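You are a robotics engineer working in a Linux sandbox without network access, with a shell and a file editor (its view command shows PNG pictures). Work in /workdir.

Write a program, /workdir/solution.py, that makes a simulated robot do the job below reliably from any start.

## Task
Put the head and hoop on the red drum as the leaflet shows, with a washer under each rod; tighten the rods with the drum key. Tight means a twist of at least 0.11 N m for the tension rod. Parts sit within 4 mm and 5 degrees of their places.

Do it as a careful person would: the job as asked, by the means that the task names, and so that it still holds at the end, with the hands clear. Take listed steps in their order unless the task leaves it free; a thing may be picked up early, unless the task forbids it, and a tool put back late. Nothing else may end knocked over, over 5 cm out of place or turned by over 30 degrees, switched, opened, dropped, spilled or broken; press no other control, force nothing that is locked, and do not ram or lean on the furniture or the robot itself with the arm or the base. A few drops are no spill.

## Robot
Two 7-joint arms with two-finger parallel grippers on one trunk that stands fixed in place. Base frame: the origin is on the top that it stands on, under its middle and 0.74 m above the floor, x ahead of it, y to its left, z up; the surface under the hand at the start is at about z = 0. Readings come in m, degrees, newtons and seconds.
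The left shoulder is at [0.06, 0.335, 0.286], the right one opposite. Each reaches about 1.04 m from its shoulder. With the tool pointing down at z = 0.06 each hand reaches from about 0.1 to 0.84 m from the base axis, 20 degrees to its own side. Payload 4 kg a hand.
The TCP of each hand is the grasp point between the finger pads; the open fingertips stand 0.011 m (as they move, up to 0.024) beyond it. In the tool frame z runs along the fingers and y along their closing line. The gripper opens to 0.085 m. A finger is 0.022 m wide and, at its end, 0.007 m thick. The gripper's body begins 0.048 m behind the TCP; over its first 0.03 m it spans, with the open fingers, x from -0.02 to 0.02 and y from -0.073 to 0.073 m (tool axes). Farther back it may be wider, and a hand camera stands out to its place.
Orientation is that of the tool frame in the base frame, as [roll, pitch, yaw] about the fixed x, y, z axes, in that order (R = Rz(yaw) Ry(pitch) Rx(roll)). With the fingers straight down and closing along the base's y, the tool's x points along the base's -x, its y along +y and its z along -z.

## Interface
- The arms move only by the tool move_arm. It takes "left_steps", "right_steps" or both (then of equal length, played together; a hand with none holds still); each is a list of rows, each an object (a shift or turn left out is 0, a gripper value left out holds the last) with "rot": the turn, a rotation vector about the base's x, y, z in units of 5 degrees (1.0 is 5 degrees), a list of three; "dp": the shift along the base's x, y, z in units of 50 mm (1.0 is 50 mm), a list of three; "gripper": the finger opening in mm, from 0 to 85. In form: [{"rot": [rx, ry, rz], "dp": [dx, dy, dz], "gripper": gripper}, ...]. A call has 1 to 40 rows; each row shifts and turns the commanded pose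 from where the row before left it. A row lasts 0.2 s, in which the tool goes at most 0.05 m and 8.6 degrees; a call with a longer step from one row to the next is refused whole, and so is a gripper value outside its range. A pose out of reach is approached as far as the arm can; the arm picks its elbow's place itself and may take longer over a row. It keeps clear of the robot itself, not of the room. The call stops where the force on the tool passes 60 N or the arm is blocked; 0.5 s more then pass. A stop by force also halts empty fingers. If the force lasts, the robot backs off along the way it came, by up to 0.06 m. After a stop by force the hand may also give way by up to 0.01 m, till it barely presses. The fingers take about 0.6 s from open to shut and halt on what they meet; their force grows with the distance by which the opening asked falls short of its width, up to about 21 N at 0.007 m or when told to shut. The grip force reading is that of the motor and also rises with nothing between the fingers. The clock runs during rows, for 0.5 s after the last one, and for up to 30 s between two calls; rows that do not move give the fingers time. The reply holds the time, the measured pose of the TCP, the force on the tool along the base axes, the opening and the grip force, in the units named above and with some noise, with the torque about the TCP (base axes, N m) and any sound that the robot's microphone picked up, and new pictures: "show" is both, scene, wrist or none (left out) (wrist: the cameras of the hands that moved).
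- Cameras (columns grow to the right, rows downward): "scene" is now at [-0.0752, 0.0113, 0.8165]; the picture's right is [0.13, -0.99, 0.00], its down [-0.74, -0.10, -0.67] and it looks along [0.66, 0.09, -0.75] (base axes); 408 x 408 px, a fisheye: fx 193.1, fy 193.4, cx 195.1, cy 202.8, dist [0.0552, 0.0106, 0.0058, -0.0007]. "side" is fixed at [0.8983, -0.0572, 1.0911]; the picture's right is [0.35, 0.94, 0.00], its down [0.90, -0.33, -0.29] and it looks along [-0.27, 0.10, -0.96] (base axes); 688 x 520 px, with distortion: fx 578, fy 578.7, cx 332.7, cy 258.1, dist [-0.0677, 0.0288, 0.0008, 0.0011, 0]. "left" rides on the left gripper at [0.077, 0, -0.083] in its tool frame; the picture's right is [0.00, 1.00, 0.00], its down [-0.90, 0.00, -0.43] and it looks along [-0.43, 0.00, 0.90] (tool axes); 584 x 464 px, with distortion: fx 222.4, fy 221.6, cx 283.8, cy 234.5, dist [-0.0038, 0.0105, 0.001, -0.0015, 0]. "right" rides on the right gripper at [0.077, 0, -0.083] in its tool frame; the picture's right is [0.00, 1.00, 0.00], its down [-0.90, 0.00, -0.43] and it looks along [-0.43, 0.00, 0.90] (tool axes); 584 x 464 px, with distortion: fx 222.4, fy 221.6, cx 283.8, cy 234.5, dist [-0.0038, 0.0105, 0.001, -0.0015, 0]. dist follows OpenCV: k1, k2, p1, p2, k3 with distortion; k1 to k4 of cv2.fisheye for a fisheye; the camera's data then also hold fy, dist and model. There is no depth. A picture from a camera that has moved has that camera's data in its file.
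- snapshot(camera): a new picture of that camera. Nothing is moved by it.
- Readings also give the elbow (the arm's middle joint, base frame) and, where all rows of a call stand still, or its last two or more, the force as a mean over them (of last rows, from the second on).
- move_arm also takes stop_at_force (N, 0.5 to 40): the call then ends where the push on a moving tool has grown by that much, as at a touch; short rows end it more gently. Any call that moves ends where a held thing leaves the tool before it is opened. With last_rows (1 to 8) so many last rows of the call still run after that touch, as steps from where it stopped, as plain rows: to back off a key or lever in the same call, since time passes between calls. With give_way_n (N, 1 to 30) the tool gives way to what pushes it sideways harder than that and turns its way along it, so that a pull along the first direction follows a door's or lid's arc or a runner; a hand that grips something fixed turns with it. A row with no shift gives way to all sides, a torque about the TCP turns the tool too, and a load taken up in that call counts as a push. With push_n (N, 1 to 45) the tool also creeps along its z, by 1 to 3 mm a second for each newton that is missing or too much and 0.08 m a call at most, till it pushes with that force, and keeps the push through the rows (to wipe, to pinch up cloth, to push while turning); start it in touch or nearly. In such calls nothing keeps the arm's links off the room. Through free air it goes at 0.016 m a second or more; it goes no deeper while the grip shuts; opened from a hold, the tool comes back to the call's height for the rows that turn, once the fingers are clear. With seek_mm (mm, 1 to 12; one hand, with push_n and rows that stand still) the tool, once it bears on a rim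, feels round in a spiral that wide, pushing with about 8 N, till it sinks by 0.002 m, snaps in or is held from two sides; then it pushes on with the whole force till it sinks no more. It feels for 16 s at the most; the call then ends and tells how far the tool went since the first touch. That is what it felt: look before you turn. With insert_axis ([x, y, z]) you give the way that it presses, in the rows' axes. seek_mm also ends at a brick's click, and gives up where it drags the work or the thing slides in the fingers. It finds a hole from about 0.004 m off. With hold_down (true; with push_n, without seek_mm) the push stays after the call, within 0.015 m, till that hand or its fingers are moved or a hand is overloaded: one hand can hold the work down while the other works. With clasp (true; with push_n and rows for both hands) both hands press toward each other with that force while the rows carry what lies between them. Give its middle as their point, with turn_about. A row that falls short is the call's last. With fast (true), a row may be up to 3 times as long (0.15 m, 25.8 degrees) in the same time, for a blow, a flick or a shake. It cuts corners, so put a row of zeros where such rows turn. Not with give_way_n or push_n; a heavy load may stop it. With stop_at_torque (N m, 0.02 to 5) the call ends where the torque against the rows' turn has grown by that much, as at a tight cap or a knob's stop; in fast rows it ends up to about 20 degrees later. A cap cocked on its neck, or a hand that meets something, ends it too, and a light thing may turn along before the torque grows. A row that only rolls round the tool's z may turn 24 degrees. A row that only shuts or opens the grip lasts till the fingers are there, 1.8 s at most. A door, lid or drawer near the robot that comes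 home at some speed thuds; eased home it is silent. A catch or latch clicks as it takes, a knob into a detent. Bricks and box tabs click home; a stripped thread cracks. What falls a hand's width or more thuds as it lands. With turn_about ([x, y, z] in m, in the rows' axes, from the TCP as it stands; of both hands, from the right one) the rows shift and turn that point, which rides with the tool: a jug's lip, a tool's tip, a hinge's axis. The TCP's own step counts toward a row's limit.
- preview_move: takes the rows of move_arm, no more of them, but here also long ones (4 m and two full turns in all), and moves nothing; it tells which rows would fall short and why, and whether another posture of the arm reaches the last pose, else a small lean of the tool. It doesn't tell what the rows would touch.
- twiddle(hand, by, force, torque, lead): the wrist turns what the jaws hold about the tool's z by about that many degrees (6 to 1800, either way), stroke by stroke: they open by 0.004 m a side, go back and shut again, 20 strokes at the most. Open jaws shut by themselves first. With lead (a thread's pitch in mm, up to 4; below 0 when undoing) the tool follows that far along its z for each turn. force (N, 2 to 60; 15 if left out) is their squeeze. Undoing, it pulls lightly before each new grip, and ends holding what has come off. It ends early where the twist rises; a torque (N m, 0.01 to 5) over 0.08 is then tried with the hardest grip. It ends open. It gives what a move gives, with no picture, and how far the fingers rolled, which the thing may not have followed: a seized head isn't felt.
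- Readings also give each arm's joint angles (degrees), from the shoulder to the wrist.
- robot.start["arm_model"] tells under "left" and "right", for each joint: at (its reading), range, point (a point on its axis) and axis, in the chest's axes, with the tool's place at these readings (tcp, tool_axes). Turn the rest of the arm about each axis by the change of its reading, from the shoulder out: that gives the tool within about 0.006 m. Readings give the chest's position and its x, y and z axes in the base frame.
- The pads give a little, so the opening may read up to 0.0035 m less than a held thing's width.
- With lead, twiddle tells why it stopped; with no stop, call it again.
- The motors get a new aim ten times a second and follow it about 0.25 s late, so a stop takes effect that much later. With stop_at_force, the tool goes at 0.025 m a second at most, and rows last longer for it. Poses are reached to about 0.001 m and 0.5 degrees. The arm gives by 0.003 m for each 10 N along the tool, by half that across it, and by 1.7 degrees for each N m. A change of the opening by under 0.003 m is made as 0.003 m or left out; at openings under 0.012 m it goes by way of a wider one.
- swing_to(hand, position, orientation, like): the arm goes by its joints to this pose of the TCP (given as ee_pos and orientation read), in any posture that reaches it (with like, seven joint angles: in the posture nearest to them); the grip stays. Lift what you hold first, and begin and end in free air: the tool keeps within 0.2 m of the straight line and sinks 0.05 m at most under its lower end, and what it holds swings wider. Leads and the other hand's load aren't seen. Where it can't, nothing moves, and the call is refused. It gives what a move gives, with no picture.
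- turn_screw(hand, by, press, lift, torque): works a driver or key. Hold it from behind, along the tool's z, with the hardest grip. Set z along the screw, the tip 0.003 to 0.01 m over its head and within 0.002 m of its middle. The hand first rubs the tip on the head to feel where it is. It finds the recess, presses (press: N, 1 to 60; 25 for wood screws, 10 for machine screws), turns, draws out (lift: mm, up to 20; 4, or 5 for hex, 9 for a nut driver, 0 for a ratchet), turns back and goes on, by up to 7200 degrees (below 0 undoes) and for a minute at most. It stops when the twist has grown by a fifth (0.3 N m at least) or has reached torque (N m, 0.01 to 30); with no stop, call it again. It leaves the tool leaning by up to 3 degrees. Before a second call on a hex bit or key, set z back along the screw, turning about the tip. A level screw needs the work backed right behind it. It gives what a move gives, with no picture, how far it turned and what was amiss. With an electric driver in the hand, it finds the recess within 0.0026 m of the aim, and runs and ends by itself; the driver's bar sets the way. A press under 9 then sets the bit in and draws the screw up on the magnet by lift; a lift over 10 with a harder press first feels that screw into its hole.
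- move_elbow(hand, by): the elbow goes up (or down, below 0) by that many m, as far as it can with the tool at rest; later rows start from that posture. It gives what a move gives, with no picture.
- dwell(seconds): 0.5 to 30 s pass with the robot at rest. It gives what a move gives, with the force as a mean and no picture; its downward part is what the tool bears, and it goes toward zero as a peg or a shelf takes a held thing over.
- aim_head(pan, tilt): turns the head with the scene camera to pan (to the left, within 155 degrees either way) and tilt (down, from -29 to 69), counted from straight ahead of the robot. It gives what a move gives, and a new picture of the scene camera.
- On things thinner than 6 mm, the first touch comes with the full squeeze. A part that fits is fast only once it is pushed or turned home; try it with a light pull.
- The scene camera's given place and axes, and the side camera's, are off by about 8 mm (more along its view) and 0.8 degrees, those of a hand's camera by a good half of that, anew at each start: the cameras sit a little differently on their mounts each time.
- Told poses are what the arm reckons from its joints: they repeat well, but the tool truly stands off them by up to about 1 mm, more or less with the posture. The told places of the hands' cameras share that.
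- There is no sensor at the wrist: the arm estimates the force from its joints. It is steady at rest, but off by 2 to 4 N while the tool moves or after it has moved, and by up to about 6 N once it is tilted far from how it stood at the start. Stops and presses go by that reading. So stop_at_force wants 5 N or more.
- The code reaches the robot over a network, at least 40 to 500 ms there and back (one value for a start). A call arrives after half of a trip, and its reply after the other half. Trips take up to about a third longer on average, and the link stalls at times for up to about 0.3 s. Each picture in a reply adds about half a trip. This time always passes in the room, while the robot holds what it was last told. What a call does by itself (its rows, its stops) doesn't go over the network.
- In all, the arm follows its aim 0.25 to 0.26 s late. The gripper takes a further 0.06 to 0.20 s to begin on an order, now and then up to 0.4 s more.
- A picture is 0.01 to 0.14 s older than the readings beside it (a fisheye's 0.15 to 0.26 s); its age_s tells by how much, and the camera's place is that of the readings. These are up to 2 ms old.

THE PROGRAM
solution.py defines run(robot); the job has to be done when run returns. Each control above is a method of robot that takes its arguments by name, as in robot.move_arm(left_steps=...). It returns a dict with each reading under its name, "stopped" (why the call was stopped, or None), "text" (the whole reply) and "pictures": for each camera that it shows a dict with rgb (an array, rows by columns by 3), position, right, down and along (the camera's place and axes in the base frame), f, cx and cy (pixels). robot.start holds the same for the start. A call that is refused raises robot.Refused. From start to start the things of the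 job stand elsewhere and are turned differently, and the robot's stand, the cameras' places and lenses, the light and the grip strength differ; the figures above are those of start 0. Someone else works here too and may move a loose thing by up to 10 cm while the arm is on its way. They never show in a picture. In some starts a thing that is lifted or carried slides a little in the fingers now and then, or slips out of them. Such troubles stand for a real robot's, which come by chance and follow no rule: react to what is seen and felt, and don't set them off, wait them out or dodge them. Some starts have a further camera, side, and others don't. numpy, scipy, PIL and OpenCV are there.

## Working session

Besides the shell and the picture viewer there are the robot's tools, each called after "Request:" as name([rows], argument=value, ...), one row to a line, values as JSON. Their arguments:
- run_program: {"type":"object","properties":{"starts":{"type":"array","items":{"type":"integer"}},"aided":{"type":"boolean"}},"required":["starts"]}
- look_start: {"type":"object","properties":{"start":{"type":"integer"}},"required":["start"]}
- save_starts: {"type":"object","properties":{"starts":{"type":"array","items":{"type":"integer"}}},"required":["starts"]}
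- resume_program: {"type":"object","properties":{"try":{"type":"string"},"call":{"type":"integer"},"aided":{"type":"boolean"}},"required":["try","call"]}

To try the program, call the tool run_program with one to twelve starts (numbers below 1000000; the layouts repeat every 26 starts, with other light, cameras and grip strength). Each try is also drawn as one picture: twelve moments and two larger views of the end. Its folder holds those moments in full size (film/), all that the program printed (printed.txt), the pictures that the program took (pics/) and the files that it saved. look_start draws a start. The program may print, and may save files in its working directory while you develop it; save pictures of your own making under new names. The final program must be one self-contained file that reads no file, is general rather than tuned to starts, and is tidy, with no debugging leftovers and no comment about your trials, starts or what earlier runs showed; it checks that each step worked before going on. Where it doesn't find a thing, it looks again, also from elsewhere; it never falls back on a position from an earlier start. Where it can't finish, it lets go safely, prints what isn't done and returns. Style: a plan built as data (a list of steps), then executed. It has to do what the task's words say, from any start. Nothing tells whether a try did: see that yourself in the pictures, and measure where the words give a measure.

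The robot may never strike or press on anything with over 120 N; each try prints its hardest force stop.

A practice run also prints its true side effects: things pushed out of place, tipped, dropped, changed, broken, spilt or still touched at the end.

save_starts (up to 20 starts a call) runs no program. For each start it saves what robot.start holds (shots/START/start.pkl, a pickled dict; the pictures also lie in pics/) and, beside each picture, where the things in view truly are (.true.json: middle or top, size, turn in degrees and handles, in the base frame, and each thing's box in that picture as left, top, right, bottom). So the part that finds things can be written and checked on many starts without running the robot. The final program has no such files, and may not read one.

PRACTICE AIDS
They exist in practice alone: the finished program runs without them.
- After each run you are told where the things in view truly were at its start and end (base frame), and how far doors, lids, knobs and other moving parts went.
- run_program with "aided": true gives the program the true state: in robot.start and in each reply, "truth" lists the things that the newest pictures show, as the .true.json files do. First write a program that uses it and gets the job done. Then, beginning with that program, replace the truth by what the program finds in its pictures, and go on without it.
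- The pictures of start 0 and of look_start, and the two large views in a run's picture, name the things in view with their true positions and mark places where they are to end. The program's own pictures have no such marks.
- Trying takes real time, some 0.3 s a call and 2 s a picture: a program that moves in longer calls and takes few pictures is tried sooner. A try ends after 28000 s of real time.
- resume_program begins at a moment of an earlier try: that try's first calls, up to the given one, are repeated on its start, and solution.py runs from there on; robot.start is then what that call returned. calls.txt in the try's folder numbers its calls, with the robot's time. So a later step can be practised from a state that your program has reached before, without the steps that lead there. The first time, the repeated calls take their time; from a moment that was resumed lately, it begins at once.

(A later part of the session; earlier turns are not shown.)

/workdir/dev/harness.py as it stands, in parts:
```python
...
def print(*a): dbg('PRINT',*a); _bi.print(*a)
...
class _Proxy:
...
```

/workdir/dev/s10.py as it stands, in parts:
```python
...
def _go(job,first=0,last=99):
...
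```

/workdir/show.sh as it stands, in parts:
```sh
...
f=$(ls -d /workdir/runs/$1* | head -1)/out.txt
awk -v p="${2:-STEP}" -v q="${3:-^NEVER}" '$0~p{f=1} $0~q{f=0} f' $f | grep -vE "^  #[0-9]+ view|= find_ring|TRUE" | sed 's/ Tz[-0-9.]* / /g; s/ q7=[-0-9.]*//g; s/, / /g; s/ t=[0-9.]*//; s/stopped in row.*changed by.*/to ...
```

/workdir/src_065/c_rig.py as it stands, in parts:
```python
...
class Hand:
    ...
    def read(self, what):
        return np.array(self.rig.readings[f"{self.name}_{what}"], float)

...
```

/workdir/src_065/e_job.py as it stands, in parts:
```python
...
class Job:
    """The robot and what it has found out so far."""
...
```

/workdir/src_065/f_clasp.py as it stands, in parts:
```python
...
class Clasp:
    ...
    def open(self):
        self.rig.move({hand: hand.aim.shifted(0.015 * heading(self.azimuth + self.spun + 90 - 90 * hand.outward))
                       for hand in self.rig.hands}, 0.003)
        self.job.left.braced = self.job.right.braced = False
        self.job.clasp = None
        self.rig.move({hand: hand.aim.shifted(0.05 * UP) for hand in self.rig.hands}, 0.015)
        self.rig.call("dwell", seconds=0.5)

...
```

```bash
cd /workdir && cat > dev/s19.py <<'E'
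def run(robot):
    robot=_ROBOT[0]=_Proxy(robot); _go(Job(robot),0,6)
E
./mk.sh dev/harness.py dev/s10.py dev/s19.py; cat src/d_find.py; cat sheet.py
```

```text
# ---------------------------------------------------------------- finding the large things

RING = arc(HEAD_RING, 0.0, 120)
HEAD = np.vstack([arc(HEAD_RADIUS, 0.0, 40), arc(HEAD_RADIUS, 0.008, 40)])
SHELL = np.vstack([arc(*edge, 72) for edge in SHELL_RIM])
HOOP = np.vstack([arc(*edge) for edge in (HOOP_LIP, HOOP_INNER_TOP, HOOP_INNER_FOOT)])
LUG = np.vstack([arc(radius, LUG_TOP, count, centre=(LUG_CIRCLE, 0.0)) for radius, count in ((LUG_RADIUS, 24), (LUG_MOUTH, 16))])
EAR = np.vstack([arc(EAR_HOLE, EAR_TOP, 20, centre=(LUG_CIRCLE, 0.0)),
                 arc(EAR_ROUND, EAR_TOP, 14, -60, 60, (LUG_CIRCLE, 0.0)),
                 *(segment((0.1280, 0.0087 * s, EAR_TOP), (0.1130, 0.0180 * s, EAR_TOP), 10) for s in (1, -1))])
LEAFLET = np.vstack([segment(a, b, 24) for a, b in zip(LEAFLET_FACE, np.roll(LEAFLET_FACE, 1, 0))])
RACK = np.vstack([*(segment((x, -0.015, RACK_TOP), (x, KEY_SLOT + 0.015, RACK_TOP), 30) for x in (-RACK_HALF, RACK_HALF)),
                  *(segment((-RACK_HALF, y, RACK_TOP), (RACK_HALF, y, RACK_TOP), 8) for y in RACK_ENDS),
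                  *(arc(WASHER_RADIUS, RACK_TOP + WASHER_TALL, 12, centre=(0.0, k * RACK_PITCH)) for k in range(4))])
WORKPLACE = (0.52, 0.0), (0.26, 0.52)


@dataclass
class Spot:
    """Where a thing stands: the middle of its foot, its turn, and its tilt as a level rotation vector."""
    at: np.ndarray
    yaw: float = 0.0
    tilt: tuple = (0.0, 0.0)

    def put(self, outline):
        return placed(outline, self.at, self.yaw, self.tilt)


def ring_points(view, guess, reach):
    """The head's printed ring in one view: its middle, and the pixels found on it with their normals."""
    grey = view.log.mean(2)
    darker = np.clip(cv2.GaussianBlur(grey, (0, 0), 3.0) - cv2.GaussianBlur(grey, (0, 0), 1.0), -0.03, 0.03)
    origins = np.vstack([grid(guess, reach, 0.0015, guess[2] + lift) for lift in np.arange(-3, 4) * 0.004])
    centre = origins[sample(darker * view.open_sight, view.project(RING[::3, :3] + origins[:, None])).sum(1).argmax()]
    values = np.r_[centre, 0.0, 0.0]
    for width in (6.0, 2.5):
        pixels, normals, good = view.dark_line(placed(RING, values[:3], 0.0, values[3:]), width, HEAD_LINE)
        if good.sum() < 30:
            return None

        def misses(trial):
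            return ((view.project(placed(RING, trial[:3], 0.0, trial[3:])[:, :3]) - pixels) * normals).sum(1)[good]
        values = least_squares(lambda trial: np.r_[misses(trial), 0.1 * trial[3:]], values,
                               loss="cauchy", f_scale=width / 10, x_scale=[1e-3] * 3 + [1.0] * 2).x
    seen = view.sees(placed(RING, values[:3])[:, :3]).sum()
    good[good] = abs(misses(values)) < 0.4
    if good.sum() < max(30, 0.7 * seen):
        return None
    return values[:3], pixels[good], normals[good], RING[good, :3]


def find_ring(view, guess, reach=0.012):
    found = ring_points(view, guess, reach)
    return None if found is None else found[0]


def solve_mount(views, ring):
    """How the camera really sits on its hand, from views of the ring; also the ring's middle."""
    seen = [(view, *found) for view in views if (found := ring_points(view, ring, 0.025))]
    if len(seen) < len(views) - 1:
        raise Trouble("the ring on the head was not seen")

    def misses(values):
        parts = [values[:3] / 0.02, values[3:6] / 0.04]
        for view, _, pixels, normals, points in seen:
            view.remount(values[:6])
            parts.append(((view.project(points + level(values[6:], ring[2])) - pixels) * normals).sum(1))
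        return np.concatenate(parts)
    result = least_squares(misses, np.r_[np.zeros(6), ring[:2]], loss="soft_l1", f_scale=0.3, x_scale=1e-3)
    if np.sqrt(np.mean(result.fun ** 2)) > 0.45:
        raise Trouble("the views of the ring disagree")
    return result.x[:6], level(result.x[6:], ring[2])


def find_round(views, outline, origins, accept, least):
    """The best place for a round outline that `accept(view, place)` agrees with."""
    found = []
    for origin in search(views, outline[::3], origins, 2.0, 6):
        shift, match = fit(views, lambda values, view: placed(outline, origin + level(values)), (0, 0), (0.002, 0.002))
        place = origin + level(shift)
        seen = max(view.sees(outline[:, :3] + place).mean() for view in views)
        if match > least and seen > 0.5 and any(accept(view, place) for view in views):
            found.append((match, place))
    return max(found, key=lambda pair: pair[0])[1] if found else None


def find_head(view, z, region=WORKPLACE):
    """The middle of the ring on a head whose foot is at about this height."""
    def has_ring(view, place):
        return find_ring(view, place + HEAD_TALL * UP) is not None
    place = find_round([view], HEAD, grid(*region, 0.004, z), has_ring, 0.1)
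    return None if place is None else find_ring(view, place + HEAD_TALL * UP)


def find_shell(views, region=WORKPLACE):
    def wooden(view, place):
        rim = arc(SHELL_RADIUS - 0.004, SHELL_TOP - 0.001)[:, :3] + place
        red, _, blue = view.colours(rim[view.sees(rim)]).T
        return len(red) > 30 and np.mean(red > 1.15 * blue) > 0.8
    return find_round(views, SHELL, grid(*region, 0.004), wooden, 0.3)


def find_turn(views, spot, outline, discs, yaws):
    """The turn, among `yaws`, at which four like outlines round a centre meet edges; also the match."""
    four = np.vstack([placed(outline, np.zeros(3), 90 * k) for k in range(4)])

    def model(values, view):
        return unhidden(placed(four, spot.at, values[0], spot.tilt), view, spot.at, discs)
    scores = [sum(view.edges(model([yaw], view), 1.0).sum() for view in views) for yaw in yaws]
    (yaw,), match = fit(views, model, [yaws[int(np.argmax(scores))]], [0.4], (0.7,))
    return yaw, match


def find_lugs(views, centre, discs=((SHELL_RADIUS, SHELL_TOP - 0.003),), yaws=np.arange(0, 90, 0.5)):
    yaw, match = find_turn(views, Spot(level(centre)), LUG, discs, yaws)
    return yaw if match > 0.2 else None


def fit_hoop(views, guess, blurs=(1.5, 0.7)):
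    """A hoop's place and tilt, from near a guess; also the match."""
    values, match = fit(views, lambda values, view: placed(HOOP, values[:3], 0.0, values[3:]),
                        np.r_[guess.at, guess.tilt], (0.001, 0.001, 0.001, 0.5, 0.5), blurs)
    return Spot(values[:3], guess.yaw, tuple(values[3:])), match


def refit_hoop(views, guess, reach, slant):
    """The hoop, up to `reach` from a guess and tilted by up to `slant` more; None if it is not there."""
    origins = np.vstack([grid(guess.at, reach, 0.003, guess.at[2] + lift) for lift in (-0.005, 0.0, 0.005)])
    tilts = grid(guess.tilt, slant, 4.0)[:, :2]
    guesses = [Spot(search(views, placed(HOOP[::3], np.zeros(3), 0.0, tilt), origins, 2.5)[0], guess.yaw, tilt) for tilt in tilts]
    guesses.sort(key=lambda spot: -agreement(views, lambda view: spot.put(HOOP), 2.5))
    hoop, match = max((fit_hoop(views, spot, (2.5, 1.5, 0.7)) for spot in guesses[:3]), key=lambda pair: pair[1])
    return hoop if match > 0.5 else None


def resting_hoop(views, guess):
    """A hoop that rests near a place: level at that height, or with one side caught on the head's edge."""
    def trial(lift, tilt):
        outline = placed(HOOP, lift * UP, 0.0, tilt)
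        origin, = search(views, outline, grid(guess, 0.006, 0.001, guess[2]), 1.0)
        shift, match = fit(views, lambda values, view: placed(outline, origin + level(values)), (0, 0), (0.001, 0.001), (0.7,))
        return Spot(origin + level(shift, lift), 0.0, tilt), match
    caught = [trial(CAUGHT_LIFT, tuple(CAUGHT_TILT * heading(a)[:2])) for a in range(0, 360, 30) if guess[2] > 0]
    hoop, match = max([trial(0.0, (0.0, 0.0)), *caught], key=lambda pair: pair[1])
    return hoop if match > 0.5 else refit_hoop(views, Spot(guess), 0.009, 8.0)


def find_ears(views, hoop, yaws=np.arange(0, 90, 0.5), least=0.2):
    yaw, match = find_turn(views, hoop, EAR, [(HOOP_LIP[0], hoop.at[2] + HOOP_LIP[1])], yaws)
    return yaw if match > least else None


def find_flat_hoop(views, origins):
    return find_round(views, HOOP, origins, lambda view, place: True, 0.3)


def find_hoop(views, drum):
    """The middle of a hoop that lies on the table, or else on the drum."""
    on_table = grid(*WORKPLACE, 0.004)
    on_table = on_table[np.linalg.norm(on_table[:, :2] - drum[:2], axis=1) > 0.19]
    place = find_flat_hoop(views, on_table)
    return find_flat_hoop(views, grid(drum, 0.03, 0.003, HOOP_SEAT + 0.005)) if place is None else place


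def find_straight(views, outline, region, yaws, step, least):
    """Place and turn of a thing with straight edges that stands on the table."""
    def model(values, view):
        return placed(outline, level(values), values[2])
    tries = [fit(views, model, np.r_[origin[:2], yaw], (0.002, 0.002, 0.5), (2.5, 1.0))
             for yaw in yaws for origin in search(views, placed(outline[::2], np.zeros(3), yaw), grid(*region, step), 3.0, 2)]
    values, match = max(tries, key=lambda pair: sum(view.edges(model(pair[0], view), 1.0).sum() for view in views))
    return Spot(level(values), values[2]) if match > least else None


def find_leaflet(views):
    return find_straight(views, LEAFLET, ((0.32, 0.0), (0.16, 0.26)), np.arange(-21, 22, 3), 0.008, 0.3)


def find_rack(views):
    """The rack, by the place of its first washer."""
    return find_straight(views, RACK, ((0.62, -0.16), (0.16, 0.16)), np.arange(-8, 9, 2), 0.004, 0.3)
import sys,glob,os
from PIL import Image,ImageDraw
run,out=sys.argv[1],sys.argv[2]; lo,hi=int(sys.argv[3]),int(sys.argv[4])
crop=eval(sys.argv[5]) if len(sys.argv)>5 else (142,100,442,340)
cols=int(sys.argv[6]) if len(sys.argv)>6 else 5
z=float(sys.argv[7]) if len(sys.argv)>7 else 1
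fs=[f for f in sorted(glob.glob(f'runs/{run}/pics/*.png'),key=lambda f:int(os.path.basename(f).split('_')[0])) if lo<=int(os.path.basename(f).split('_')[0])<=hi]
w,h=int((crop[2]-crop[0])*z),int((crop[3]-crop[1])*z)
S=Image.new('RGB',(w*cols,h*(-(-len(fs)//cols))))
for i,f in enumerate(fs):
    im=Image.open(f).convert('RGB').crop(crop).resize((w,h),Image.BICUBIC); ImageDraw.Draw(im).text((3,3),os.path.basename(f),fill=(255,255,0)); S.paste(im,(w*(i%cols),h*(i//cols)))
S.save(out)
```

Request:
run_program(starts=[85,83], aided=true)

```text
start 85: the program ran to its end; ended at 260 s after 126 calls; force stops 0; side effects: none; picture: runs/066_start85/film.png
truly, at the start (base frame, m): drum shell middle [0.504, -0.034, 0.05], turned -89.0 degrees; drum head middle [0.56, -0.295, 0.069], turned 90.0 degrees; drum hoop middle [0.508, 0.228, 0.015], turned -2.0 degrees; sleeved washer middle [0.694, -0.17, 0.033], turned 90.0 degrees; sleeved washer middle [0.694, -0.132, 0.033], turned 90.0 degrees; sleeved washer middle [0.694, -0.094, 0.033], turned 90.0 degrees; sleeved washer middle [0.694, -0.056, 0.033], turned 90.0 degrees; tension rod middle [0.694, -0.018, 0.03], turned 90.0 degrees; tension rod middle [0.694, 0.02, 0.03], turned 90.0 degrees; tension rod middle [0.694, 0.058, 0.03], turned 90.0 degrees; tension rod middle [0.694, 0.096, 0.03], turned 90.0 degrees; leaflet middle [0.241, -0.052, 0.133], turned 96.0 degrees
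truly, at the end (base frame, m): drum shell middle [0.504, -0.034, 0.05], turned -89.0 degrees; drum head middle [0.505, -0.034, 0.093], turned 90.0 degrees; drum hoop middle [0.508, 0.228, 0.015], turned -2.0 degrees; sleeved washer middle [0.694, -0.17, 0.033], turned 90.0 degrees; sleeved washer middle [0.694, -0.132, 0.033], turned 90.0 degrees; sleeved washer middle [0.694, -0.094, 0.033], turned 90.0 degrees; sleeved washer middle [0.694, -0.056, 0.033], turned 90.0 degrees; tension rod middle [0.694, -0.018, 0.03], turned 90.0 degrees; tension rod middle [0.694, 0.02, 0.03], turned 90.0 degrees; tension rod middle [0.694, 0.058, 0.03], turned 90.0 degrees; tension rod middle [0.694, 0.096, 0.03], turned 90.0 degrees; yellow patch lead middle [0.415, 0.532, 0.004]; microphone barrel middle [0.34, -0.63, 0.052], turned -90.0 degrees; yellow patch plug middle [0.276, 0.508, 0.008], turned -90.0 degrees; green patch lead middle [0.415, 0.625, 0.004]; yellow patch plug middle [0.276, 0.556, 0.008], turned -90.0 degrees
put the hoop on the head: the hoop is no longer where it was
put the hoop on the head: the hoop is no longer where it was
put the hoop on the head: the hoop is no longer where it was
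put the hoop on the head: the left hand did not get there
Not done: put the hoop on the head; put washer 1 on its ear; put washer 2 on its ear; put washer 3 on its ear; put washer 4 on its ear; put rod 1 into its lug; put rod 2 into its lug; put rod 3 into its lug; put rod 4 into its lug; run rod 1 down; run rod 2 down; run rod 3 down; run rod 4 down; tighten rod 4; tighten rod 2; tighten rod 1; tighten rod 3; put the key back; move the hands clear

start 83: the program ran to its end; ended at 253 s after 140 calls; force stops 0; side effects: none; picture: runs/066_start83/film.png
truly, at the start (base frame, m): drum shell middle [0.534, -0.065, 0.05], turned -87.0 degrees; drum head middle [0.56, -0.295, 0.069], turned 90.0 degrees; drum hoop middle [0.487, 0.29, 0.015], turned 176.0 degrees; sleeved washer middle [0.694, -0.17, 0.033], turned 90.0 degrees; sleeved washer middle [0.694, -0.132, 0.033], turned 90.0 degrees; sleeved washer middle [0.694, -0.094, 0.033], turned 90.0 degrees; sleeved washer middle [0.694, -0.056, 0.033], turned 90.0 degrees; tension rod middle [0.694, -0.018, 0.03], turned 90.0 degrees; tension rod middle [0.694, 0.02, 0.03], turned 90.0 degrees; tension rod middle [0.694, 0.058, 0.03], turned 90.0 degrees; tension rod middle [0.694, 0.096, 0.03], turned 90.0 degrees; leaflet middle [0.26, -0.121, 0.133], turned 99.0 degrees; drum key middle [0.694, 0.145, 0.05], turned -180.0 degrees; yellow patch lead middle [0.415, 0.532, 0.004]
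truly, at the end (base frame, m): drum shell middle [0.534, -0.065, 0.05], turned -87.0 degrees; drum head middle [0.533, -0.064, 0.093], turned 75.0 degrees; drum hoop middle [0.532, -0.065, 0.098], turned -177.0 degrees; sleeved washer middle [0.694, -0.17, 0.033], turned 90.0 degrees; sleeved washer middle [0.694, -0.132, 0.033], turned 90.0 degrees; sleeved washer middle [0.694, -0.094, 0.033], turned 90.0 degrees; sleeved washer middle [0.694, -0.056, 0.033], turned 90.0 degrees; tension rod middle [0.694, -0.018, 0.03], turned 90.0 degrees; tension rod middle [0.694, 0.02, 0.03], turned 90.0 degrees; tension rod middle [0.694, 0.058, 0.03], turned 90.0 degrees; tension rod middle [0.694, 0.096, 0.03], turned 90.0 degrees; drum key middle [0.694, 0.145, 0.05], turned -180.0 degrees; leaflet middle [0.26, -0.121, 0.133], turned 99.0 degrees
```

```bash
cd /workdir && awk '/STEP 6/{f=1} f' runs/066_start85/out.txt | grep -v "= find_ring" | sed 's/ Tz[-0-9.]* / /g; s/, / /g; s/ t=[0-9.]*//' | cut -c1-190; echo; awk '/STEP 6/{f=1} f' runs/066_start83/out.txt | grep -v "= find_ring" | sed 's/ Tz[-0-9.]* / /g; s/, / /g; s/ t=[0-9.]*//' | cut -c1-190 | head -50
```

```text
STEP 6 put the hoop on the head real 157 robot 127.2
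  #71 19 l [428.8 231.2 332.5] [-179.9 -25.7 -19.8] F[0.7 -1.6 -1.3] w85.3 q7=6.3 
  #72 view 27 left
   = find_hoop [508.0 228.9 0.0]
  #73 11 l [462.5 211.2 162.7] [179.9 -25.7 21.8] F[1.5 -0.8 -0.8] w85.3 q7=-79.0 
  #74 view 28 left
  #75 20 l [481.5 270.4 163.1] [179.9 -25.7 -58.3] F[0.5 0.5 1.6] w85.3 q7=59.9 
  #76 view 29 left
   = find_turn (42.86 0.4378)
   = choose_clasp (20 93.2)
  #77 26 l [629.3 273.7 69.0] [179.9 -15.1 -159.9] F[-0.9 1.5 0.5] w39.9 q7=135.1 
  #78 25 r [387.9 186.2 68.6] [180.0 -14.9 20.2] F[0.1 0.0 0.1] w40.3 q7=-71.8 
  #79 view 30 left
  #80 view 31 right
FLAT [509.0 228.2 0.0] 0.45
   = refit_hoop None
   = resting_hoop None
PRINT put the hoop on the head: the hoop is no longer where it was
  #81 15 l [628.8 273.6 209.9] [179.9 -15.0 -159.9] F[0.8 0.6 -0.9] w39.9 q7=137.6 r [388.6 186.2 210.0] [-179.9 -14.8 20.1] F[0.3 -0.2 -0.4] w40.3 q7=-61.7 
  #82 23 l [450.6 420.6 279.4] [180.0 0.0 0.1] F[1.1 0.8 -0.4] w39.9 q7=6.0 
  #83 12 r [428.2 -12.5 331.5] [-179.9 -25.7 19.9] F[1.3 2.3 0.6] w40.3 q7=-43.2 
  #84 view 32 right
  #85 9 r [490.0 -81.0 226.8] [-179.8 -25.9 68.2] F[0.0 1.2 0.9] w40.3 q7=25.4 
  #86 view 33 right
  #87 14 r [459.6 -26.3 226.1] [-180.0 -25.5 -11.4] F[0.4 0.3 -0.5] w40.3 q7=-88.0 
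  #88 view 34 right
  #89 12 r [450.3 -419.8 279.4] [179.9 -0.4 -0.1] F[0.4 2.2 1.6] w40.3 q7=9.8 
  #90 9 l [428.6 232.1 330.7] [180.0 -25.6 -20.0] F[0.7 1.0 -0.1] w39.9 q7=20.4 
  #91 view 35 left
   = find_hoop [507.9 229.2 0.0]
  #92 11 l [463.0 211.5 162.3] [-179.8 -25.6 21.5] F[0.3 1.4 -0.8] w39.9 q7=-100.1 
  #93 view 36 left
  #94 20 l [481.9 270.6 162.0] [-179.8 -25.3 -58.2] F[0.2 0.9 0.5] w39.9 q7=22.5 
  #95 view 37 left
   = find_turn (42.9 0.4589)
   = choose_clasp (20 93.16)
  #96 26 l [627.4 272.7 68.9] [180.0 -15.0 -159.8] F[0.0 -0.4 3.0] w39.9 q7=126.0 
  #97 25 r [387.5 184.9 68.4] [-180.0 -15.2 19.7] F[-1.5 0.7 1.1] w40.3 q7=-68.9 
  #98 view 38 left
  #99 view 39 right
FLAT [509.0 228.8 0.0] 0.44
   = refit_hoop None
   = resting_hoop None
PRINT put the hoop on the head: the hoop is no longer where it was
  #100 15 l [627.9 272.1 210.1] [180.0 -15.0 -159.9] F[-1.6 0.6 0.1] w39.9 q7=129.9 r [387.9 184.6 208.9] [-180.0 -15.2 19.7] F[-1.8 1.0 -1.0] w40.3 q7=-59.6 
  #101 23 l [449.2 419.3 280.0] [-180.0 0.0 -0.1] F[0.1 0.5 0.7] w39.9 q7=-9.6 
  #102 12 r [428.9 -11.7 330.7] [179.9 -25.4 20.0] F[0.3 -0.1 -0.6] w40.3 q7=-41.1 
  #103 view 40 right
  #104 9 r [488.2 -81.1 227.7] [180.0 -25.5 68.8] F[-0.6 2.6 0.8] w40.3 q7=31.1 
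  #105 view 41 right
  #106 14 r [458.0 -25.7 227.6] [180.0 -25.6 -11.4] F[-0.4 0.2 -1.0] w40.3 q7=-85.5 
  #107 view 42 right
  #108 12 r [449.6 -420.4 280.5] [-179.8 0.2 0.1] F[-0.6 0.5 0.3] w40.3 q7=11.7 
  #109 9 l [427.6 230.8 331.5] [180.0 -25.7 -19.9] F[1.5 2.5 -0.9] w39.9 q7=-9.1 
  #110 view 43 left
   = find_hoop [507.9 228.5 0.0]
  #111 11 l [462.2 210.5 161.7] [-179.8 -25.4 21.4] F[0.6 2.7 0.9] w39.9 q7=-27.2 
  #112 view 44 left
  #113 20 l [482.1 270.0 161.4] [-179.8 -25.2 -58.7] F[0.4 0.6 1.2] w39.9 q7=115.1 
  #114 view 45 left
   = find_turn (42.82 0.4387)
   = choose_clasp (20 93.24)
  #115 26 l [628.4 272.8 68.6] [179.9 -14.9 -160.0] F[0.2 -0.5 0.1] w39.9 q7=174.2 
  #116 25 r [386.7 184.6 68.9] [-179.9 -14.7 19.9] F[-0.2 -0.4 1.7] w40.3 q7=-64.4 
  #117 view 46 left
  #118 view 47 right
FLAT [508.9 228.6 0.0] 0.44
   = refit_hoop None
   = resting_hoop None
PRINT put the hoop on the head: the hoop is no longer where it was
  #119 15 l [627.8 273.0 210.6] [179.9 -14.8 -160.0] F[0.0 0.3 -1.1] w39.9 q7=170.0 r [386.5 184.4 210.7] [-179.9 -14.7 19.9] F[-0.8 -1.3 -0.5] w40.3 q7=-56.9 
  #120 30 l [626.4 273.1 311.3] [-179.9 -14.4 -160.1] F[-0.1 -0.6 -1.0] w39.9 q7=162.7 >> left hand out of reach approached as far as the arm can: row 4 (row 4: joint 1 6 at its end (1 is at
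PRINT put the hoop on the head: the left hand did not get there
GAVEUP put the hoop on the head
   TRUE shell [0.504 -0.034 0.05] y-89.0 t0; head [0.505 -0.034 0.093] y90.0 t0; hoop [0.508 0.228 0.015] y-2.0 t0;
  #122 view 48 left
  #123 view 49 right
  #124 1 l [626.3 273.0 311.7] [-179.9 -14.4 -160.1] F[-1.1 -0.8 -1.5] w39.9 q7=162.7 r [386.7 184.4 210.3] [-179.9 -14.7 19.9] F[-0.7 -1.1 -0.6] w40.3 q7=-56.9 
  #125 23 l [450.4 419.2 280.7] [179.9 -0.2 -0.3] F[0.7 -0.6 0.1] w39.9 q7=49.7 
  #126 18 r [450.6 -420.4 280.2] [-179.9 -0.1 0.0] F[-1.6 2.9 -0.3] w40.3 q7=11.2 
PRINT Not done: put the hoop on the head; put washer 1 on its ear; put washer 2 on its ear; put washer 3 on its ear; put washer 4 on its ear; put rod 1 into its lug; put rod 2 into its lug; 

STEP 6 put the hoop on the head real 170 robot 140.5
  #71 19 l [427.8 231.3 331.5] [-179.7 -25.4 -20.2] F[-1.9 -0.4 -0.3] w85.2 q7=9.9 
  #72 view 27 left
   = find_hoop [482.1 286.2 0.0]
  #73 12 l [438.9 263.2 161.3] [180.0 -25.4 28.2] F[-1.3 1.1 0.3] w85.2 q7=-92.2 
  #74 view 28 left
  #75 20 l [451.2 323.9 161.5] [-179.9 -25.7 -51.8] F[-1.3 0.6 -2.5] w85.2 q7=60.8 
  #76 view 29 left
   = find_turn (41.36 0.503)
   = choose_clasp (105 6.543)
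  #77 16 l [452.2 414.0 68.4] [179.8 -15.0 -75.0] F[-1.0 0.5 -0.4] w40.8 q7=73.1 
  #78 24 r [520.4 166.2 68.0] [179.9 -15.1 105.0] F[-0.9 -2.0 -0.3] w39.9 q7=50.0 
  #79 view 30 left
  #80 view 31 right
FLAT [486.8 290.3 0.0] 0.62
   = resting_hoop Spot([486.8 290.3 0.0],0.00,[0.0 0.0])
  #81 7 l [454.8 413.9 37.3] [179.8 -15.0 -75.0] F[-1.3 1.5 -1.8] w40.8 q7=72.0 r [519.9 166.6 36.2] [179.9 -15.1 105.0] F[-0.6 0.3 1.0] w39.9 q7=50.1 
  #82 4 l [456.8 407.6 37.1] [179.9 -14.6 -74.5] F[-1.8 8.2 -2.0] w40.8 q7=70.4 r [519.1 172.5 35.5] [-179.9 -14.6 105.1] F[-0.3 -8.2 0.0] w40.5 q7=49.9 
  #83 dwell l [456.8 407.5 37.2] [179.9 -14.5 -74.5] F[-1.6 8.0 -2.5] w40.8 q7=70.3 r [519.2 172.6 35.5] [-179.9 -14.5 105.1] F[-0.3 -8.5 0.4] w40.8 q7=50.0 
  #84 1 l [456.8 407.5 37.2] [179.9 -14.4 -74.4] F[-2.2 9.8 -2.0] w40.8 q7=70.2 r [519.2 172.6 35.6] [-179.9 -14.4 105.1] F[0.3 -10.0 0.7] w40.8 q7=49.9 
  #85 dwell l [456.8 407.5 37.2] [179.9 -14.4 -74.4] F[-2.3 9.6 -2.3] w40.8 q7=70.2 r [519.2 172.6 35.6] [-179.9 -14.4 105.1] F[0.2 -10.0 0.7] w40.8 q7=49.9 
  #86 1 l [457.4 407.2 37.1] [179.9 -14.3 -74.4] F[-2.2 11.4 -2.9] w40.8 q7=70.1 r [519.9 172.6 35.7] [-179.9 -14.3 105.1] F[-0.4 -11.5 1.5] w40.8 q7=50.0 
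  #87 dwell l [457.3 407.1 37.1] [179.9 -14.3 -74.4] F[-2.0 11.4 -2.9] w40.8 q7=70.0 r [519.9 172.7 35.7] [-179.9 -14.3 105.1] F[-0.4 -11.5 1.6] w40.8 q7=50.0 
  #88 19 l [457.2 406.8 157.0] [-180.0 -14.3 -74.4] F[-1.8 9.7 -2.8] w41.1 q7=74.0 r [520.3 172.6 153.3] [180.0 -14.2 105.1] F[0.0 -11.1 -2.3] w40.5 q7=50.5 
  #89 dwell l [457.2 406.8 157.0] [-180.0 -14.4 -74.4] F[-1.7 9.8 -3.0] w41.1 q7=74.0 r [520.3 172.5 153.2] [180.0 -14.2 105.1] F[-0.1 -11.0 -2.3] w40.5 q7=50.5 
  #90 33 l [489.2 48.9 157.8] [179.9 -14.3 -68.4] F[-4.9 8.7 -3.1] w40.8 q7=22.9 r [575.4 -177.8 158.1] [-179.7 -14.3 111.3] F[1.9 -8.4 -1.2] w40.5 q7=82.7 
  #91 dwell l [489.2 48.9 157.8] [179.9 -14.3 -68.4] F[-4.9 8.7 -3.1] w41.1 q7=22.9 r [575.4 -177.8 158.2] [-179.7 -14.3 111.3] F[1.9 -8.4 -1.3] w40.5 q7=82.7 
  #92 view 32 left
  #93 view 33 right
   = refit_hoop Spot([531.7 -65.6 122.5],0.00,[0.57 1.03])
   = find_turn (46.62 0.3109)
   = with_ears Spot([531.7 -65.6 122.5],46.62,[0.57 1.03])
  #94 6 l [488.0 49.4 142.3] [-179.6 -14.7 -67.4] F[-4.4 9.1 -2.2] w41.1 q7=19.8 r [578.1 -175.5 145.3] [179.5 -13.5 112.6] F[1.6 -9.5 0.0] w40.5 q7=83.0 
  #95 view 34 left
  #96 view 35 right
   = refit_hoop Spot([533.4 -62.7 108.2],0.00,[-2.65 0.23])
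   = find_turn (47.05 0.168)
   = with_ears Spot([533.4 -62.7 108.2],47.05,[-2.65 0.23])
  #97 5 l [486.8 46.5 145.2] [-178.9 -13.1 -67.0] F[-4.5 9.1 -2.8] w41.1 q7=17.8 r [579.4 -177.3 142.6] [178.6 -15.1 113.6] F[1.7 -9.1 -1.6] w40.5 q7=85.0 
  #98 view 36 left
  #99 view 37 right
   = refit_hoop Spot([532.4 -64.2 108.3],0.00,[-1.53 -0.99])
   = find_turn (47.82 0.1713)
   = with_ears Spot([532.4 -64.2 108.3],47.82,[-1.53 -0.99])
  #100 5 l [487.3 45.1 149.3] [-178.9 -12.1 -66.9] F[-2.8 9.3 -2.3] w41.1 q7=17.4 r [580.4 -178.4 140.1] [178.9 -16.4 113.6] F[1.8 -8.8 -1.8] w40.5 q7=85.9 
  #101 view 38 left
  #102 view 39 right
   = refit_hoop Spot([533.4 -65.3 109.0],0.00,[1.34 0.4])
   = find_turn (48.67 0.3639)
   = with_ears Spot([533.4 -65.3 109.0],48.67,[1.34 0.4])
```

```bash
cd /workdir && cat src/b_view.py src/e_job.py
```

```text
# ---------------------------------------------------------------- pictures

def sample(image, pixels):
    flat = pixels.reshape(-1, 2).astype(np.float32)
    padded = np.resize(flat, (-(-len(flat) // 512), 512, 2))
    values = cv2.remap(image, padded, None, cv2.INTER_LINEAR, borderMode=cv2.BORDER_REPLICATE)
    return values.reshape(-1, *image.shape[2:])[:len(flat)].reshape(pixels.shape[:-1] + image.shape[2:])


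class View:
    """A hand camera's picture with the place it was taken from."""

    def __init__(self, picture, pose, opening, mount):
        self.picture, self.pose, self.opening = picture, pose, opening
        self.rgb = picture["rgb"].astype(np.float32)
        self.log = np.log(self.rgb + 15)
        told = np.array([picture["right"], picture["down"], picture["along"]], float).T
        self.told = np.array(picture["position"], float), Rotation.from_matrix(told).as_matrix()
        self.tensors = {}
        self.remount(mount)
        self.open_sight = self.outside_gripper()

    def remount(self, mount):
        """Correct the told camera pose by a shift and a turn (rad) in the camera's axes."""
        self.mount, (place, axes) = mount, self.told
        self.eye = place + axes @ mount[:3]
        self.frame = axes @ Rotation.from_rotvec(mount[3:]).as_matrix()

    def project(self, points):
        c = (points - self.eye) @ self.frame
        depth = np.maximum(c[..., 2], 1e-3)
        x, y = np.clip(c[..., 0] / depth, -3, 3), np.clip(c[..., 1] / depth, -3, 3)
        k1, k2, p1, p2, k3 = self.picture["dist"]
        r2 = x * x + y * y
        flat = np.minimum(r2, 3.2)
        gain = 1 + flat * (k1 + flat * (k2 + flat * k3))
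        u = x * gain + 2 * p1 * x * y + p2 * (r2 + 2 * x * x)
        v = y * gain + p1 * (r2 + 2 * y * y) + 2 * p2 * x * y
        p = self.picture
        return np.stack([p["f"] * u + p["cx"], p["fy"] * v + p["cy"]], -1)

    def outside_gripper(self):
        """Mask of the pixels that the hand's own gripper leaves free."""
        half, tip = self.opening / 2, fingertip(self.opening)
        finger = [(0.0125, half - 0.001, tip + 0.001), (0.0125, half + 0.009, tip + 0.001),
                  (0.0135, half - 0.001, tip - 0.04), (0.0135, half + 0.014, tip - 0.03)]
        links = [(0.02, half, tip - 0.04), (0.015, half + 0.022, tip - 0.036), (0.012, half / 2 + 0.044, -0.03),
                 (0.012, half / 2 + 0.044, -0.065), (0.02, 0.011, -0.056), (0.02, 0.03, -0.07)]
        palm = [(0.019, 0.0, -0.05), (0.019, 0.03, -0.05), (0.035, 0.0, -0.078), (0.035, 0.03, -0.078)]
        mask = np.zeros(self.rgb.shape[:2], np.uint8)
        mask[4:-4, 4:-4] = 1
        for corners in (finger, links, palm):
            for side in (1, -1):
                body = np.array([(x * s, y * side, z) for x, y, z in corners for s in (1, -1)])
                pixels = self.project(self.pose.point(body)).astype(np.int32)
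                cv2.fillConvexPoly(mask, cv2.convexHull(pixels), 0)
        return cv2.erode(mask, np.ones((3, 3), np.uint8)).astype(np.float32)

    def sees(self, points):
        return sample(self.open_sight, self.project(points)) > 0.99

    def trace(self, outline):
        """Pixels of an outline and its unit normals in the picture."""
        pixels = self.project(outline[..., :3])
        along = self.project(outline[..., :3] + 2e-4 * outline[..., 3:]) - pixels
        along /= np.linalg.norm(along, axis=-1, keepdims=True) + 1e-12
        return pixels, np.stack([along[..., 1], -along[..., 0]], -1)

    def tensor(self, blur):
        """Colour structure tensor, scaled so that faint and strong edges count nearly alike."""
        if blur not in self.tensors:
            smooth = cv2.GaussianBlur(self.log, (0, 0), blur)
            gx, gy = (cv2.Scharr(smooth, -1, *d) * (blur + 0.7) / 32 for d in ((1, 0), (0, 1)))
            parts = np.dstack([(gx * gx).sum(2), (gx * gy).sum(2), (gy * gy).sum(2)])
            size = np.sqrt(parts[..., 0] + parts[..., 2])
            floor = 0.04 + 0.6 * cv2.dilate(size, np.ones((3, 3), np.uint8))
            self.tensors[blur] = parts / ((size + 1e-4) * floor)[..., None] * self.open_sight[..., None]
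        return self.tensors[blur]

    def edges(self, outline, blur=0.7):
        """For each outline point, about 1 on an edge that runs its way, and 0 on average elsewhere."""
        pixels, n = self.trace(outline)
        t = sample(self.tensor(blur), pixels)
        across = t[..., 0] * n[..., 0] ** 2 + 2 * t[..., 1] * n[..., 0] * n[..., 1] + t[..., 2] * n[..., 1] ** 2
        whole = t[..., 0] + t[..., 2]
        return across * (across / (whole + 1e-6)) ** 2 - 0.31 * whole

    def colours(self, points):
        return sample(self.rgb, self.project(points))

    def dark_line(self, outline, reach, width):
        """Where a dark line of this width crosses the outline's normals, within `reach` pixels."""
        pixels, normals = self.trace(outline)
        depth = np.median((outline[:, :3] - self.eye) @ self.frame[:, 2])
        blur = np.clip(2.0 * self.picture["f"] * width / depth, 3.5, 10.0)
        steps = np.arange(-reach - 6, reach + 6.01, 0.25)
        across = sample(self.log.mean(2), pixels[:, None] + normals[:, None] * steps[:, None])
        ridge = gaussian_filter1d(across, blur, axis=1, order=2, mode="nearest") * blur ** 2
        rows, best = np.arange(len(ridge)), ridge[:, 26:-26].argmax(1) + 26
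        a, b, c = (ridge[rows, best + k] for k in (-1, 0, 1))
        offset = steps[best] + 0.125 * (a - c) / np.minimum(a - 2 * b + c, -1e-9)
        good = self.sees(outline[:, :3]) & (abs(offset) < reach - 0.6) & (b > 0.01)
        return pixels + normals * offset[:, None], normals, good


def agreement(views, outline_in, blur=0.7):
    """Mean edge response of `outline_in(view)` over the points that the views see."""
    total, count = 0.0, 0
    for view in views:
        outline = outline_in(view)
        total += view.edges(outline, blur).sum()
        count += view.sees(outline[:, :3]).sum()
    return total / max(count, 1)


def fit(views, model, guess, steps, blurs=(1.5, 0.7)):
    """Move `guess` so that the outlines `model(values, view)` lie on edges; also give the match."""
    values, steps = np.array(guess, float), np.array(steps, float)
    for blur in blurs:
        def cost(change):
            moved = values + change * steps
            return -sum(view.edges(model(moved, view), blur).sum() for view in views)
        simplex = np.vstack([np.zeros(len(values)), np.eye(len(values)) * blur])
        found = minimize(cost, simplex[0], method="Nelder-Mead",
                         options={"initial_simplex": simplex, "xatol": 0.03, "fatol": 0.02, "maxfev": 500})
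        values = values + found.x * steps
    return values, agreement(views, lambda view: model(values, view))


def grid(centre, reach, step, z=0.0):
    """Level grid of points within `reach` (one value, or one each for x and y) of a centre."""
    rx, ry = np.broadcast_to(reach, 2)
    xs, ys = (np.arange(-round(r / step), round(r / step) + 1) * step for r in (rx, ry))
    return level(centre, z) + np.stack(np.meshgrid(xs, ys, [0.0], indexing="ij"), -1).reshape(-1, 3)


def search(views, outline, origins, blur, count=1):
    """The origins, well apart and best first, at which an outline meets the most edges."""
    shifts = np.hstack([origins, np.zeros_like(origins)])
    scores = np.concatenate([sum(view.edges(outline + part[:, None], blur).sum(1) for view in views)
                             for part in np.array_split(shifts, -(-len(shifts) // 500))])
    best = []
    for _ in range(count):
        best.append(origins[scores.argmax()])
        scores[np.linalg.norm(origins - best[-1], axis=1) < 0.012] = -np.inf
    return best


def unhidden(outline, view, centre, discs):
    """The outline without the points that level discs (radius, z) around `centre` hide from a view."""
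    points, keep = outline[:, :3], np.ones(len(outline), bool)
    for radius, z in discs:
        crossing = points + (view.eye - points) * ((z - points[:, 2]) / (view.eye[2] - points[:, 2]))[:, None]
        keep &= (points[:, 2] > z - 0.0005) | (np.linalg.norm(crossing[:, :2] - centre[:2], axis=1) > radius)
    return outline[keep]


# ---------------------------------------------------------------- what is known of the workplace

class Job:
    """The robot and what it has found out so far."""

    def __init__(self, robot):
        self.rig = Rig(robot)
        self.left, self.right = self.rig.hands
        self.leaflet = self.rack = self.stand = self.drum = self.head = None
        self.ring = None  # the middle of the ring on the head, once the head is on the shell
        self.clasp = self.held = self.pinch = None
        self.drum_shape = [(SHELL_RADIUS, SHELL_TOP)]
        self.lug_top = LUG_TOP
        self.washers, self.rods = {}, {}
        self.key, self.key_on, self.key_flip = None, None, 0.0

    def station(self, index):
        """Heading of a lug from the drum's middle."""
        return self.drum.yaw + 90 * index

    def lug(self, index, z=0.0):
        return level(self.drum.at, z) + LUG_CIRCLE * heading(self.station(index))

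    def slot(self, along):
        """A place on the rack's middle line, measured from the first washer."""
        return self.rack.at + along * heading(self.rack.yaw + 90)

    def posts(self, drum=True):
        """Upright cylinders (foot, radius, top) that enclose the stand, the rack and the drum."""
        posts = [(self.stand, STAND_RADIUS, HEAD_ON_STAND + HEAD_TALL)]
        posts += [(self.slot(along), RACK_HALF + 0.0015, RACK_TOP) for along in np.arange(*RACK_ENDS, 0.015)]
        posts += [(self.slot(RACK_PITCH * k), ROD_COLLAR[0], ROD_LONG) for k in range(4 + len(self.rods), 8)]
        posts += [(self.slot(KEY_SLOT), KEY_WING[0] / 2, RACK_TOP + KEY_TALL)]
        if drum:
            posts += [(self.drum.at, radius, top) for radius, top in self.drum_shape]
            posts += [(self.lug(k), 0.013, ROD_SEAT + ROD_LONG if k in self.rods else self.lug_top) for k in range(4)]
        return posts

    @property
    def leaflet_face(self):
        return self.leaflet.put(np.hstack([LEAFLET_FACE, LEAFLET_FACE]))[:, :3]

    def gaps(self, points, drum=True):
        """The distance of each point from the things that must not be bumped."""
        face = self.leaflet_face
        width, slope = face[1] - face[0], face[3] - face[0]
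        depth = 0.1 * np.cross(width, slope) / norm(width) / norm(slope)
        return np.min([from_box(points, face.mean(0) - depth / 2, np.array([width, slope, depth])),
                       *(from_post(points, *post) for post in self.posts(drum))], 0)

    def alone(self, hand):
        """This hand, with the other one out of its way."""
        for other in self.rig.hands:
            if other is not hand:
                other.park()
        return hand

    def on_side(self, point):
        return self.left if point[1] > 0 else self.right

    def nearest(self, pose):
        return max(self.rig.hands, key=lambda hand: hand.spare_reach(pose))


def seek(hand, stations, finder, what):
    """Look from one station after another until the finder has a result."""
    views = []
    for pose in stations:
        views.append(hand.look_from(pose, min(pose.at[2], 0.3)))
        found = finder(views[-2:])
        if found is not None:
            return found
    raise Trouble(f"{what} was not found")


def overviews(hand, first_y):
    """High viewpoints over the workplace, beginning near a given side of it."""
    ys = sorted((-0.22, 0.0, 0.22), key=lambda y: abs(y - first_y))
    return [viewpoint((x, y, z), side * -hand.outward) for x, z, side in ((0.46, 0.44, 20), (0.42, 0.46, 75))
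            for y in ys if y * hand.outward > -0.1]


def above(centre, hand, z, count=3):
    """Viewpoints straight over a round thing, with the fingers on different sides."""
    away = bearing(centre - hand.shoulder)
    return [viewpoint(level(centre, z) - 0.015 * heading(away + a), away + a) for a in (35, -45, 0)[:count]]


def around(centre, hand):
    """Viewpoints over the drum's edge, from which its lugs show beside the head."""
    away = bearing(centre - hand.shoulder)
    return [viewpoint(level(centre, 0.32) + 0.11 * heading(away + a), away + a / 3) for a in (90, 180, -90)]


def across(ring, hand):
    """Viewpoints that look slantwise across the drum from two sides, so that heights show."""
    away = bearing(ring - hand.shoulder)
    return [viewpoint(ring + 0.17 * UP + 0.06 * heading(away + a), away + a, CAMERA_PITCH) for a in (70, -70)]


def calibrate(hand, ring):
    """Measure how the camera sits on its hand by turning it over the head's ring; give the ring's middle."""
    away = bearing(ring - hand.shoulder)
    stations = [(100, 0.10, 0.0), (0, 0.10, 0.0), (-100, 0.10, 0.0), (-100, 0.045, 0.0), (0, 0.045, 0.0),
                (0, 0.07, -0.06), (100, 0.045, 0.0), (100, 0.07, -0.06), (100, 0.07, 0.03)]
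    views = [hand.look_from(Pose(ring + up * UP + out * heading(away + a), tool_axes(away + a)), CRUISE if k == 0 else 0.0, WIDE_OPEN)
             for k, (a, up, out) in enumerate(stations)]
    hand.mount, ring = solve_mount(views, ring)
    return ring


def locate_head(job):
    def on_stand(views):
        return find_head(views[-1], HEAD_ON_STAND)
    job.head = Spot(level(seek(job.alone(job.right), overviews(job.right, -0.22), on_stand, "the head"), HEAD_ON_STAND))


def measure_right_camera(job):
    job.head.at = calibrate(job.alone(job.right), job.head.at + HEAD_TALL * UP) - HEAD_TALL * UP
    job.stand = level(job.head.at)


def locate_furnishings(job):
    hand = job.alone(job.right)
    stations = [viewpoint(eye, side) for eye, side in (((0.42, -0.16, 0.46), 80), ((0.42, 0.10, 0.46), 70),
                                                       ((0.50, 0.0, 0.44), 20), ((0.38, -0.05, 0.46), 100))]

    def both(views):
        found = (find_leaflet(views), find_rack(views), find_shell(views)) if len(views) > 1 else (None,)
        return None if any(thing is None for thing in found) else found
    job.leaflet, job.rack, shell = seek(hand, stations, both, "the leaflet, the rack or the shell")
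    job.drum = Spot(shell)


def locate_shell(job):
    """The bare shell and its lugs, from straight above; if it is no longer there, look for it."""
    hand = job.alone(job.right)
    for _ in range(3):
        views = [hand.look_from(pose, CRUISE, WIDE_OPEN) for pose in above(job.drum.at, hand, 0.335, 2)]
        centre = find_shell(views, (job.drum.at, 0.016))
        yaw = None if centre is None else find_lugs(views, centre)
        if yaw is not None:
            job.drum, job.ring = Spot(centre, yaw), level(centre, SKIN)
            return
        job.drum = Spot(seek(hand, overviews(hand, 0.0), find_shell, "the shell"))
    raise Trouble("the shell's lugs were not found")


def locate_drum(job, hand):
    """The drum with the head on it, looked for anew; what stands on it has moved with it."""
    ring = seek(hand, overviews(hand, job.drum.at[1]), lambda views: find_head(views[-1], HEAD_SEAT, (job.drum.at, 0.16)), "the drum")
    views = [hand.look_from(pose, CRUISE) for pose in above(ring, hand, 0.335, 2)]
    rings = [found for view in views if (found := find_ring(view, level(ring, job.ring[2]))) is not None]
    if not rings:
        raise Trouble("the drum is no longer where it was")
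    centre, yaws = level(np.mean(rings, 0)), job.drum.yaw + np.arange(-45, 45, 0.5)
    if norm(centre - level(job.ring)) < 0.003:
        return
    if job.lug_top == EAR_SEAT:
        yaw = find_ears(views, Spot(centre + HOOP_SEAT * UP), yaws, 0.06)
    else:
        yaw = find_lugs(views + [hand.look_from(pose, CRUISE) for pose in around(centre, hand)], centre, job.drum_shape, yaws)
    if yaw is None:
        raise Trouble("the drum's lugs were not found")
    for part in [*job.washers.values(), *job.rods.values(), *filter(None, [job.key])]:
        part.at, part.yaw = centre + turn((yaw - job.drum.yaw) * UP) @ (part.at - job.drum.at), part.yaw + yaw - job.drum.yaw
    job.drum, job.ring = Spot(centre, yaw), level(centre, job.ring[2])
```

```bash
cd /workdir && grep -h "#120" runs/066_start85/out.txt | cut -c1-700; python3 - <<'E'
import glob,re,numpy as np
T=[];D=[]
for d in sorted(glob.glob('runs/0[3-6]*_start*')):
    try: L=open(d+'/out.txt').read().split('\n')
    except: continue
    for i,l in enumerate(L):
        if l.startswith('FLAT'):
            z=float(l.split(']')[0].split(',')[-1]); m=float(l.split()[-1])
            res=[x for x in L[i+1:i+4] if '= resting_hoop' in x]
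            (T if z<1 else D).append((m,d[5:],res[0].split('resting_hoop')[1][:50] if res else ''))
T.sort();D.sort()
print(len(T),np.percentile([t[0] for t in T],[0,5,25,50,75,100])); print(*T[:14],sep='\n')
print(len(D),np.percentile([t[0] for t in D],[0,5,25,50,75,100])); print(*D[:40],sep='\n')
E
```

```text
  #120 t=248.9 30 l [626.4, 273.1, 311.3] [-179.9, -14.4, -160.1] F[-0.1, -0.6, -1.0] Tz-0.2 w39.9 q7=162.7 >> left hand out of reach, approached as far as the arm can: row 4 (row 4: joint 1, 6 at its end (1 is at the sho
52 [-0.01    0.251   0.55    0.58    0.6125  0.66  ]
(-0.01, '040_start19', ' None')
(0.01, '040_start11', ' None')
(0.02, '040_start18', ' None')
(0.44, '066_start85', ' None')
(0.44, '066_start85', ' None')
(0.45, '066_start85', ' None')
(0.49, '040_start11', ' Spot([409.9, 255.1, -0.8],0.00,[-2.36, -1.48])')
(0.52, '042_start2', ' Spot([538.4, 318.5, 0.0],0.00,[0.0, 0.0])')
(0.52, '060_start75', ' Spot([590.1, 354.6, 0.0],0.00,[0.0, 0.0])')
(0.53, '046_start60', ' Spot([568.4, 327.6, 0.0],0.00,[0.0, 0.0])')
(0.54, '042_start6', ' Spot([545.9, 339.4, 0.0],0.00,[0.0, 0.0])')
(0.55, '040_start19', ' Spot([452.7, 346.0, 0.0],0.00,[0.0, 0.0])')
(0.55, '046_start50', ' Spot([512.6, 316.3, 0.0],0.00,[0.0, 0.0])')
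(0.55, '046_start55', ' Spot([506.8, 299.6, 0.0],0.00,[0.0, 0.0])')
74 [0.51 0.59 0.61 0.62 0.63 0.65]
(0.51, '040_start11', ' Spot([503.3, -26.5, 84.7],0.00,[0.0, 0.0])')
(0.57, '060_start80', ' Spot([513.6, -60.9, 84.7],0.00,[0.0, 0.0])')
(0.58, '042_start23', ' Spot([503.1, 34.0, 84.7],0.00,[0.0, 0.0])')
(0.59, '040_start9', ' Spot([503.6, -48.2, 84.7],0.00,[0.0, 0.0])')
(0.59, '046_start61', ' Spot([504.4, -48.4, 84.7],0.00,[0.0, 0.0])')
(0.59, '060_start75', ' Spot([503.5, 35.4, 84.7],0.00,[0.0, 0.0])')
(0.6, '040_start13', ' Spot([501.4, -17.1, 84.7],0.00,[0.0, 0.0])')
(0.6, '042_start25', ' Spot([538.1, -39.6, 84.7],0.00,[0.0, 0.0])')
(0.6, '046_start50', ' Spot([458.1, 26.9, 84.7],0.00,[0.0, 0.0])')
(0.6, '060_start77', ' Spot([537.5, -41.0, 84.7],0.00,[0.0, 0.0])')
(0.6, '060_start80', ' Spot([513.5, -60.5, 84.7],0.00,[0.0, 0.0])')
(0.6, '066_start83', ' Spot([531.9, -65.0, 84.7],0.00,[0.0, 0.0])')
(0.6, '066_start83', ' Spot([532.2, -64.8, 84.7],0.00,[0.0, 0.0])')
(0.61, '040_start14', ' Spot([500.4, 28.0, 84.7],0.00,[0.0, 0.0])')
(0.61, '040_start20', ' Spot([489.9, 76.7, 84.7],0.00,[0.0, 0.0])')
(0.61, '040_start21', ' Spot([523.4, 18.5, 84.7],0.00,[0.0, 0.0])')
(0.61, '040_start9', ' Spot([503.4, -48.2, 84.7],0.00,[0.0, 0.0])')
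(0.61, '046_start57', ' Spot([532.3, -65.0, 84.7],0.00,[0.0, 0.0])')
(0.61, '046_start59', ' Spot([503.4, -33.3, 84.7],0.00,[0.0, 0.0])')
(0.61, '060_start75', ' Spot([503.6, 34.4, 84.7],0.00,[0.0, 0.0])')
(0.61, '060_start77', ' Spot([537.6, -41.1, 84.7],0.00,[0.0, 0.0])')
(0.61, '060_start77', ' Spot([538.6, -40.8, 84.7],0.00,[0.0, 0.0])')
(0.61, '060_start79', ' Spot([503.4, 6.1, 84.7],0.00,[0.0, 0.0])')
(0.61, '060_start80', ' Spot([512.8, -60.1, 84.7],0.00,[0.0, 0.0])')
(0.61, '060_start80', ' Spot([513.3, -59.9, 84.7],0.00,[0.0, 0.0])')
(0.61, '066_start83', ' Spot([531.9, -65.0, 84.7],0.00,[0.0, 0.0])')
(0.62, '040_start10', ' Spot([504.8, -9.7, 84.7],0.00,[0.0, 0.0])')
(0.62, '040_start9', ' Spot([503.5, -50.0, 84.7],0.00,[0.0, 0.0])')
(0.62, '042_start22', ' Spot([513.0, 20.0, 84.7],0.00,[0.0, 0.0])')
(0.62, '042_start3', ' Spot([503.4, -6.2, 84.7],0.00,[0.0, 0.0])')
(0.62, '042_start5', ' Spot([533.5, -64.8, 84.7],0.00,[0.0, 0.0])')
(0.62, '046_start51', ' Spot([538.9, -40.2, 84.7],0.00,[0.0, 0.0])')
(0.62, '046_start53', ' Spot([504.2, 6.1, 84.7],0.00,[0.0, 0.0])')
(0.62, '046_start55', ' Spot([502.9, -5.7, 84.7],0.00,[0.0, 0.0])')
(0.62, '046_start56', ' Spot([457.1, -26.7, 84.7],0.00,[0.0, 0.0])')
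(0.62, '046_start57', ' Spot([532.4, -64.4, 84.7],0.00,[0.0, 0.0])')
(0.62, '046_start58', ' Spot([484.0, 38.3, 84.7],0.00,[0.0, 0.0])')
(0.62, '049_start63', ' Spot([504.5, -26.4, 84.7],0.00,[0.0, 0.0])')
(0.62, '060_start75', ' Spot([502.6, 33.3, 84.7],0.00,[0.0, 0.0])')
(0.62, '060_start76', ' Spot([459.5, 24.8, 84.7],0.00,[0.0, 0.0])')
```

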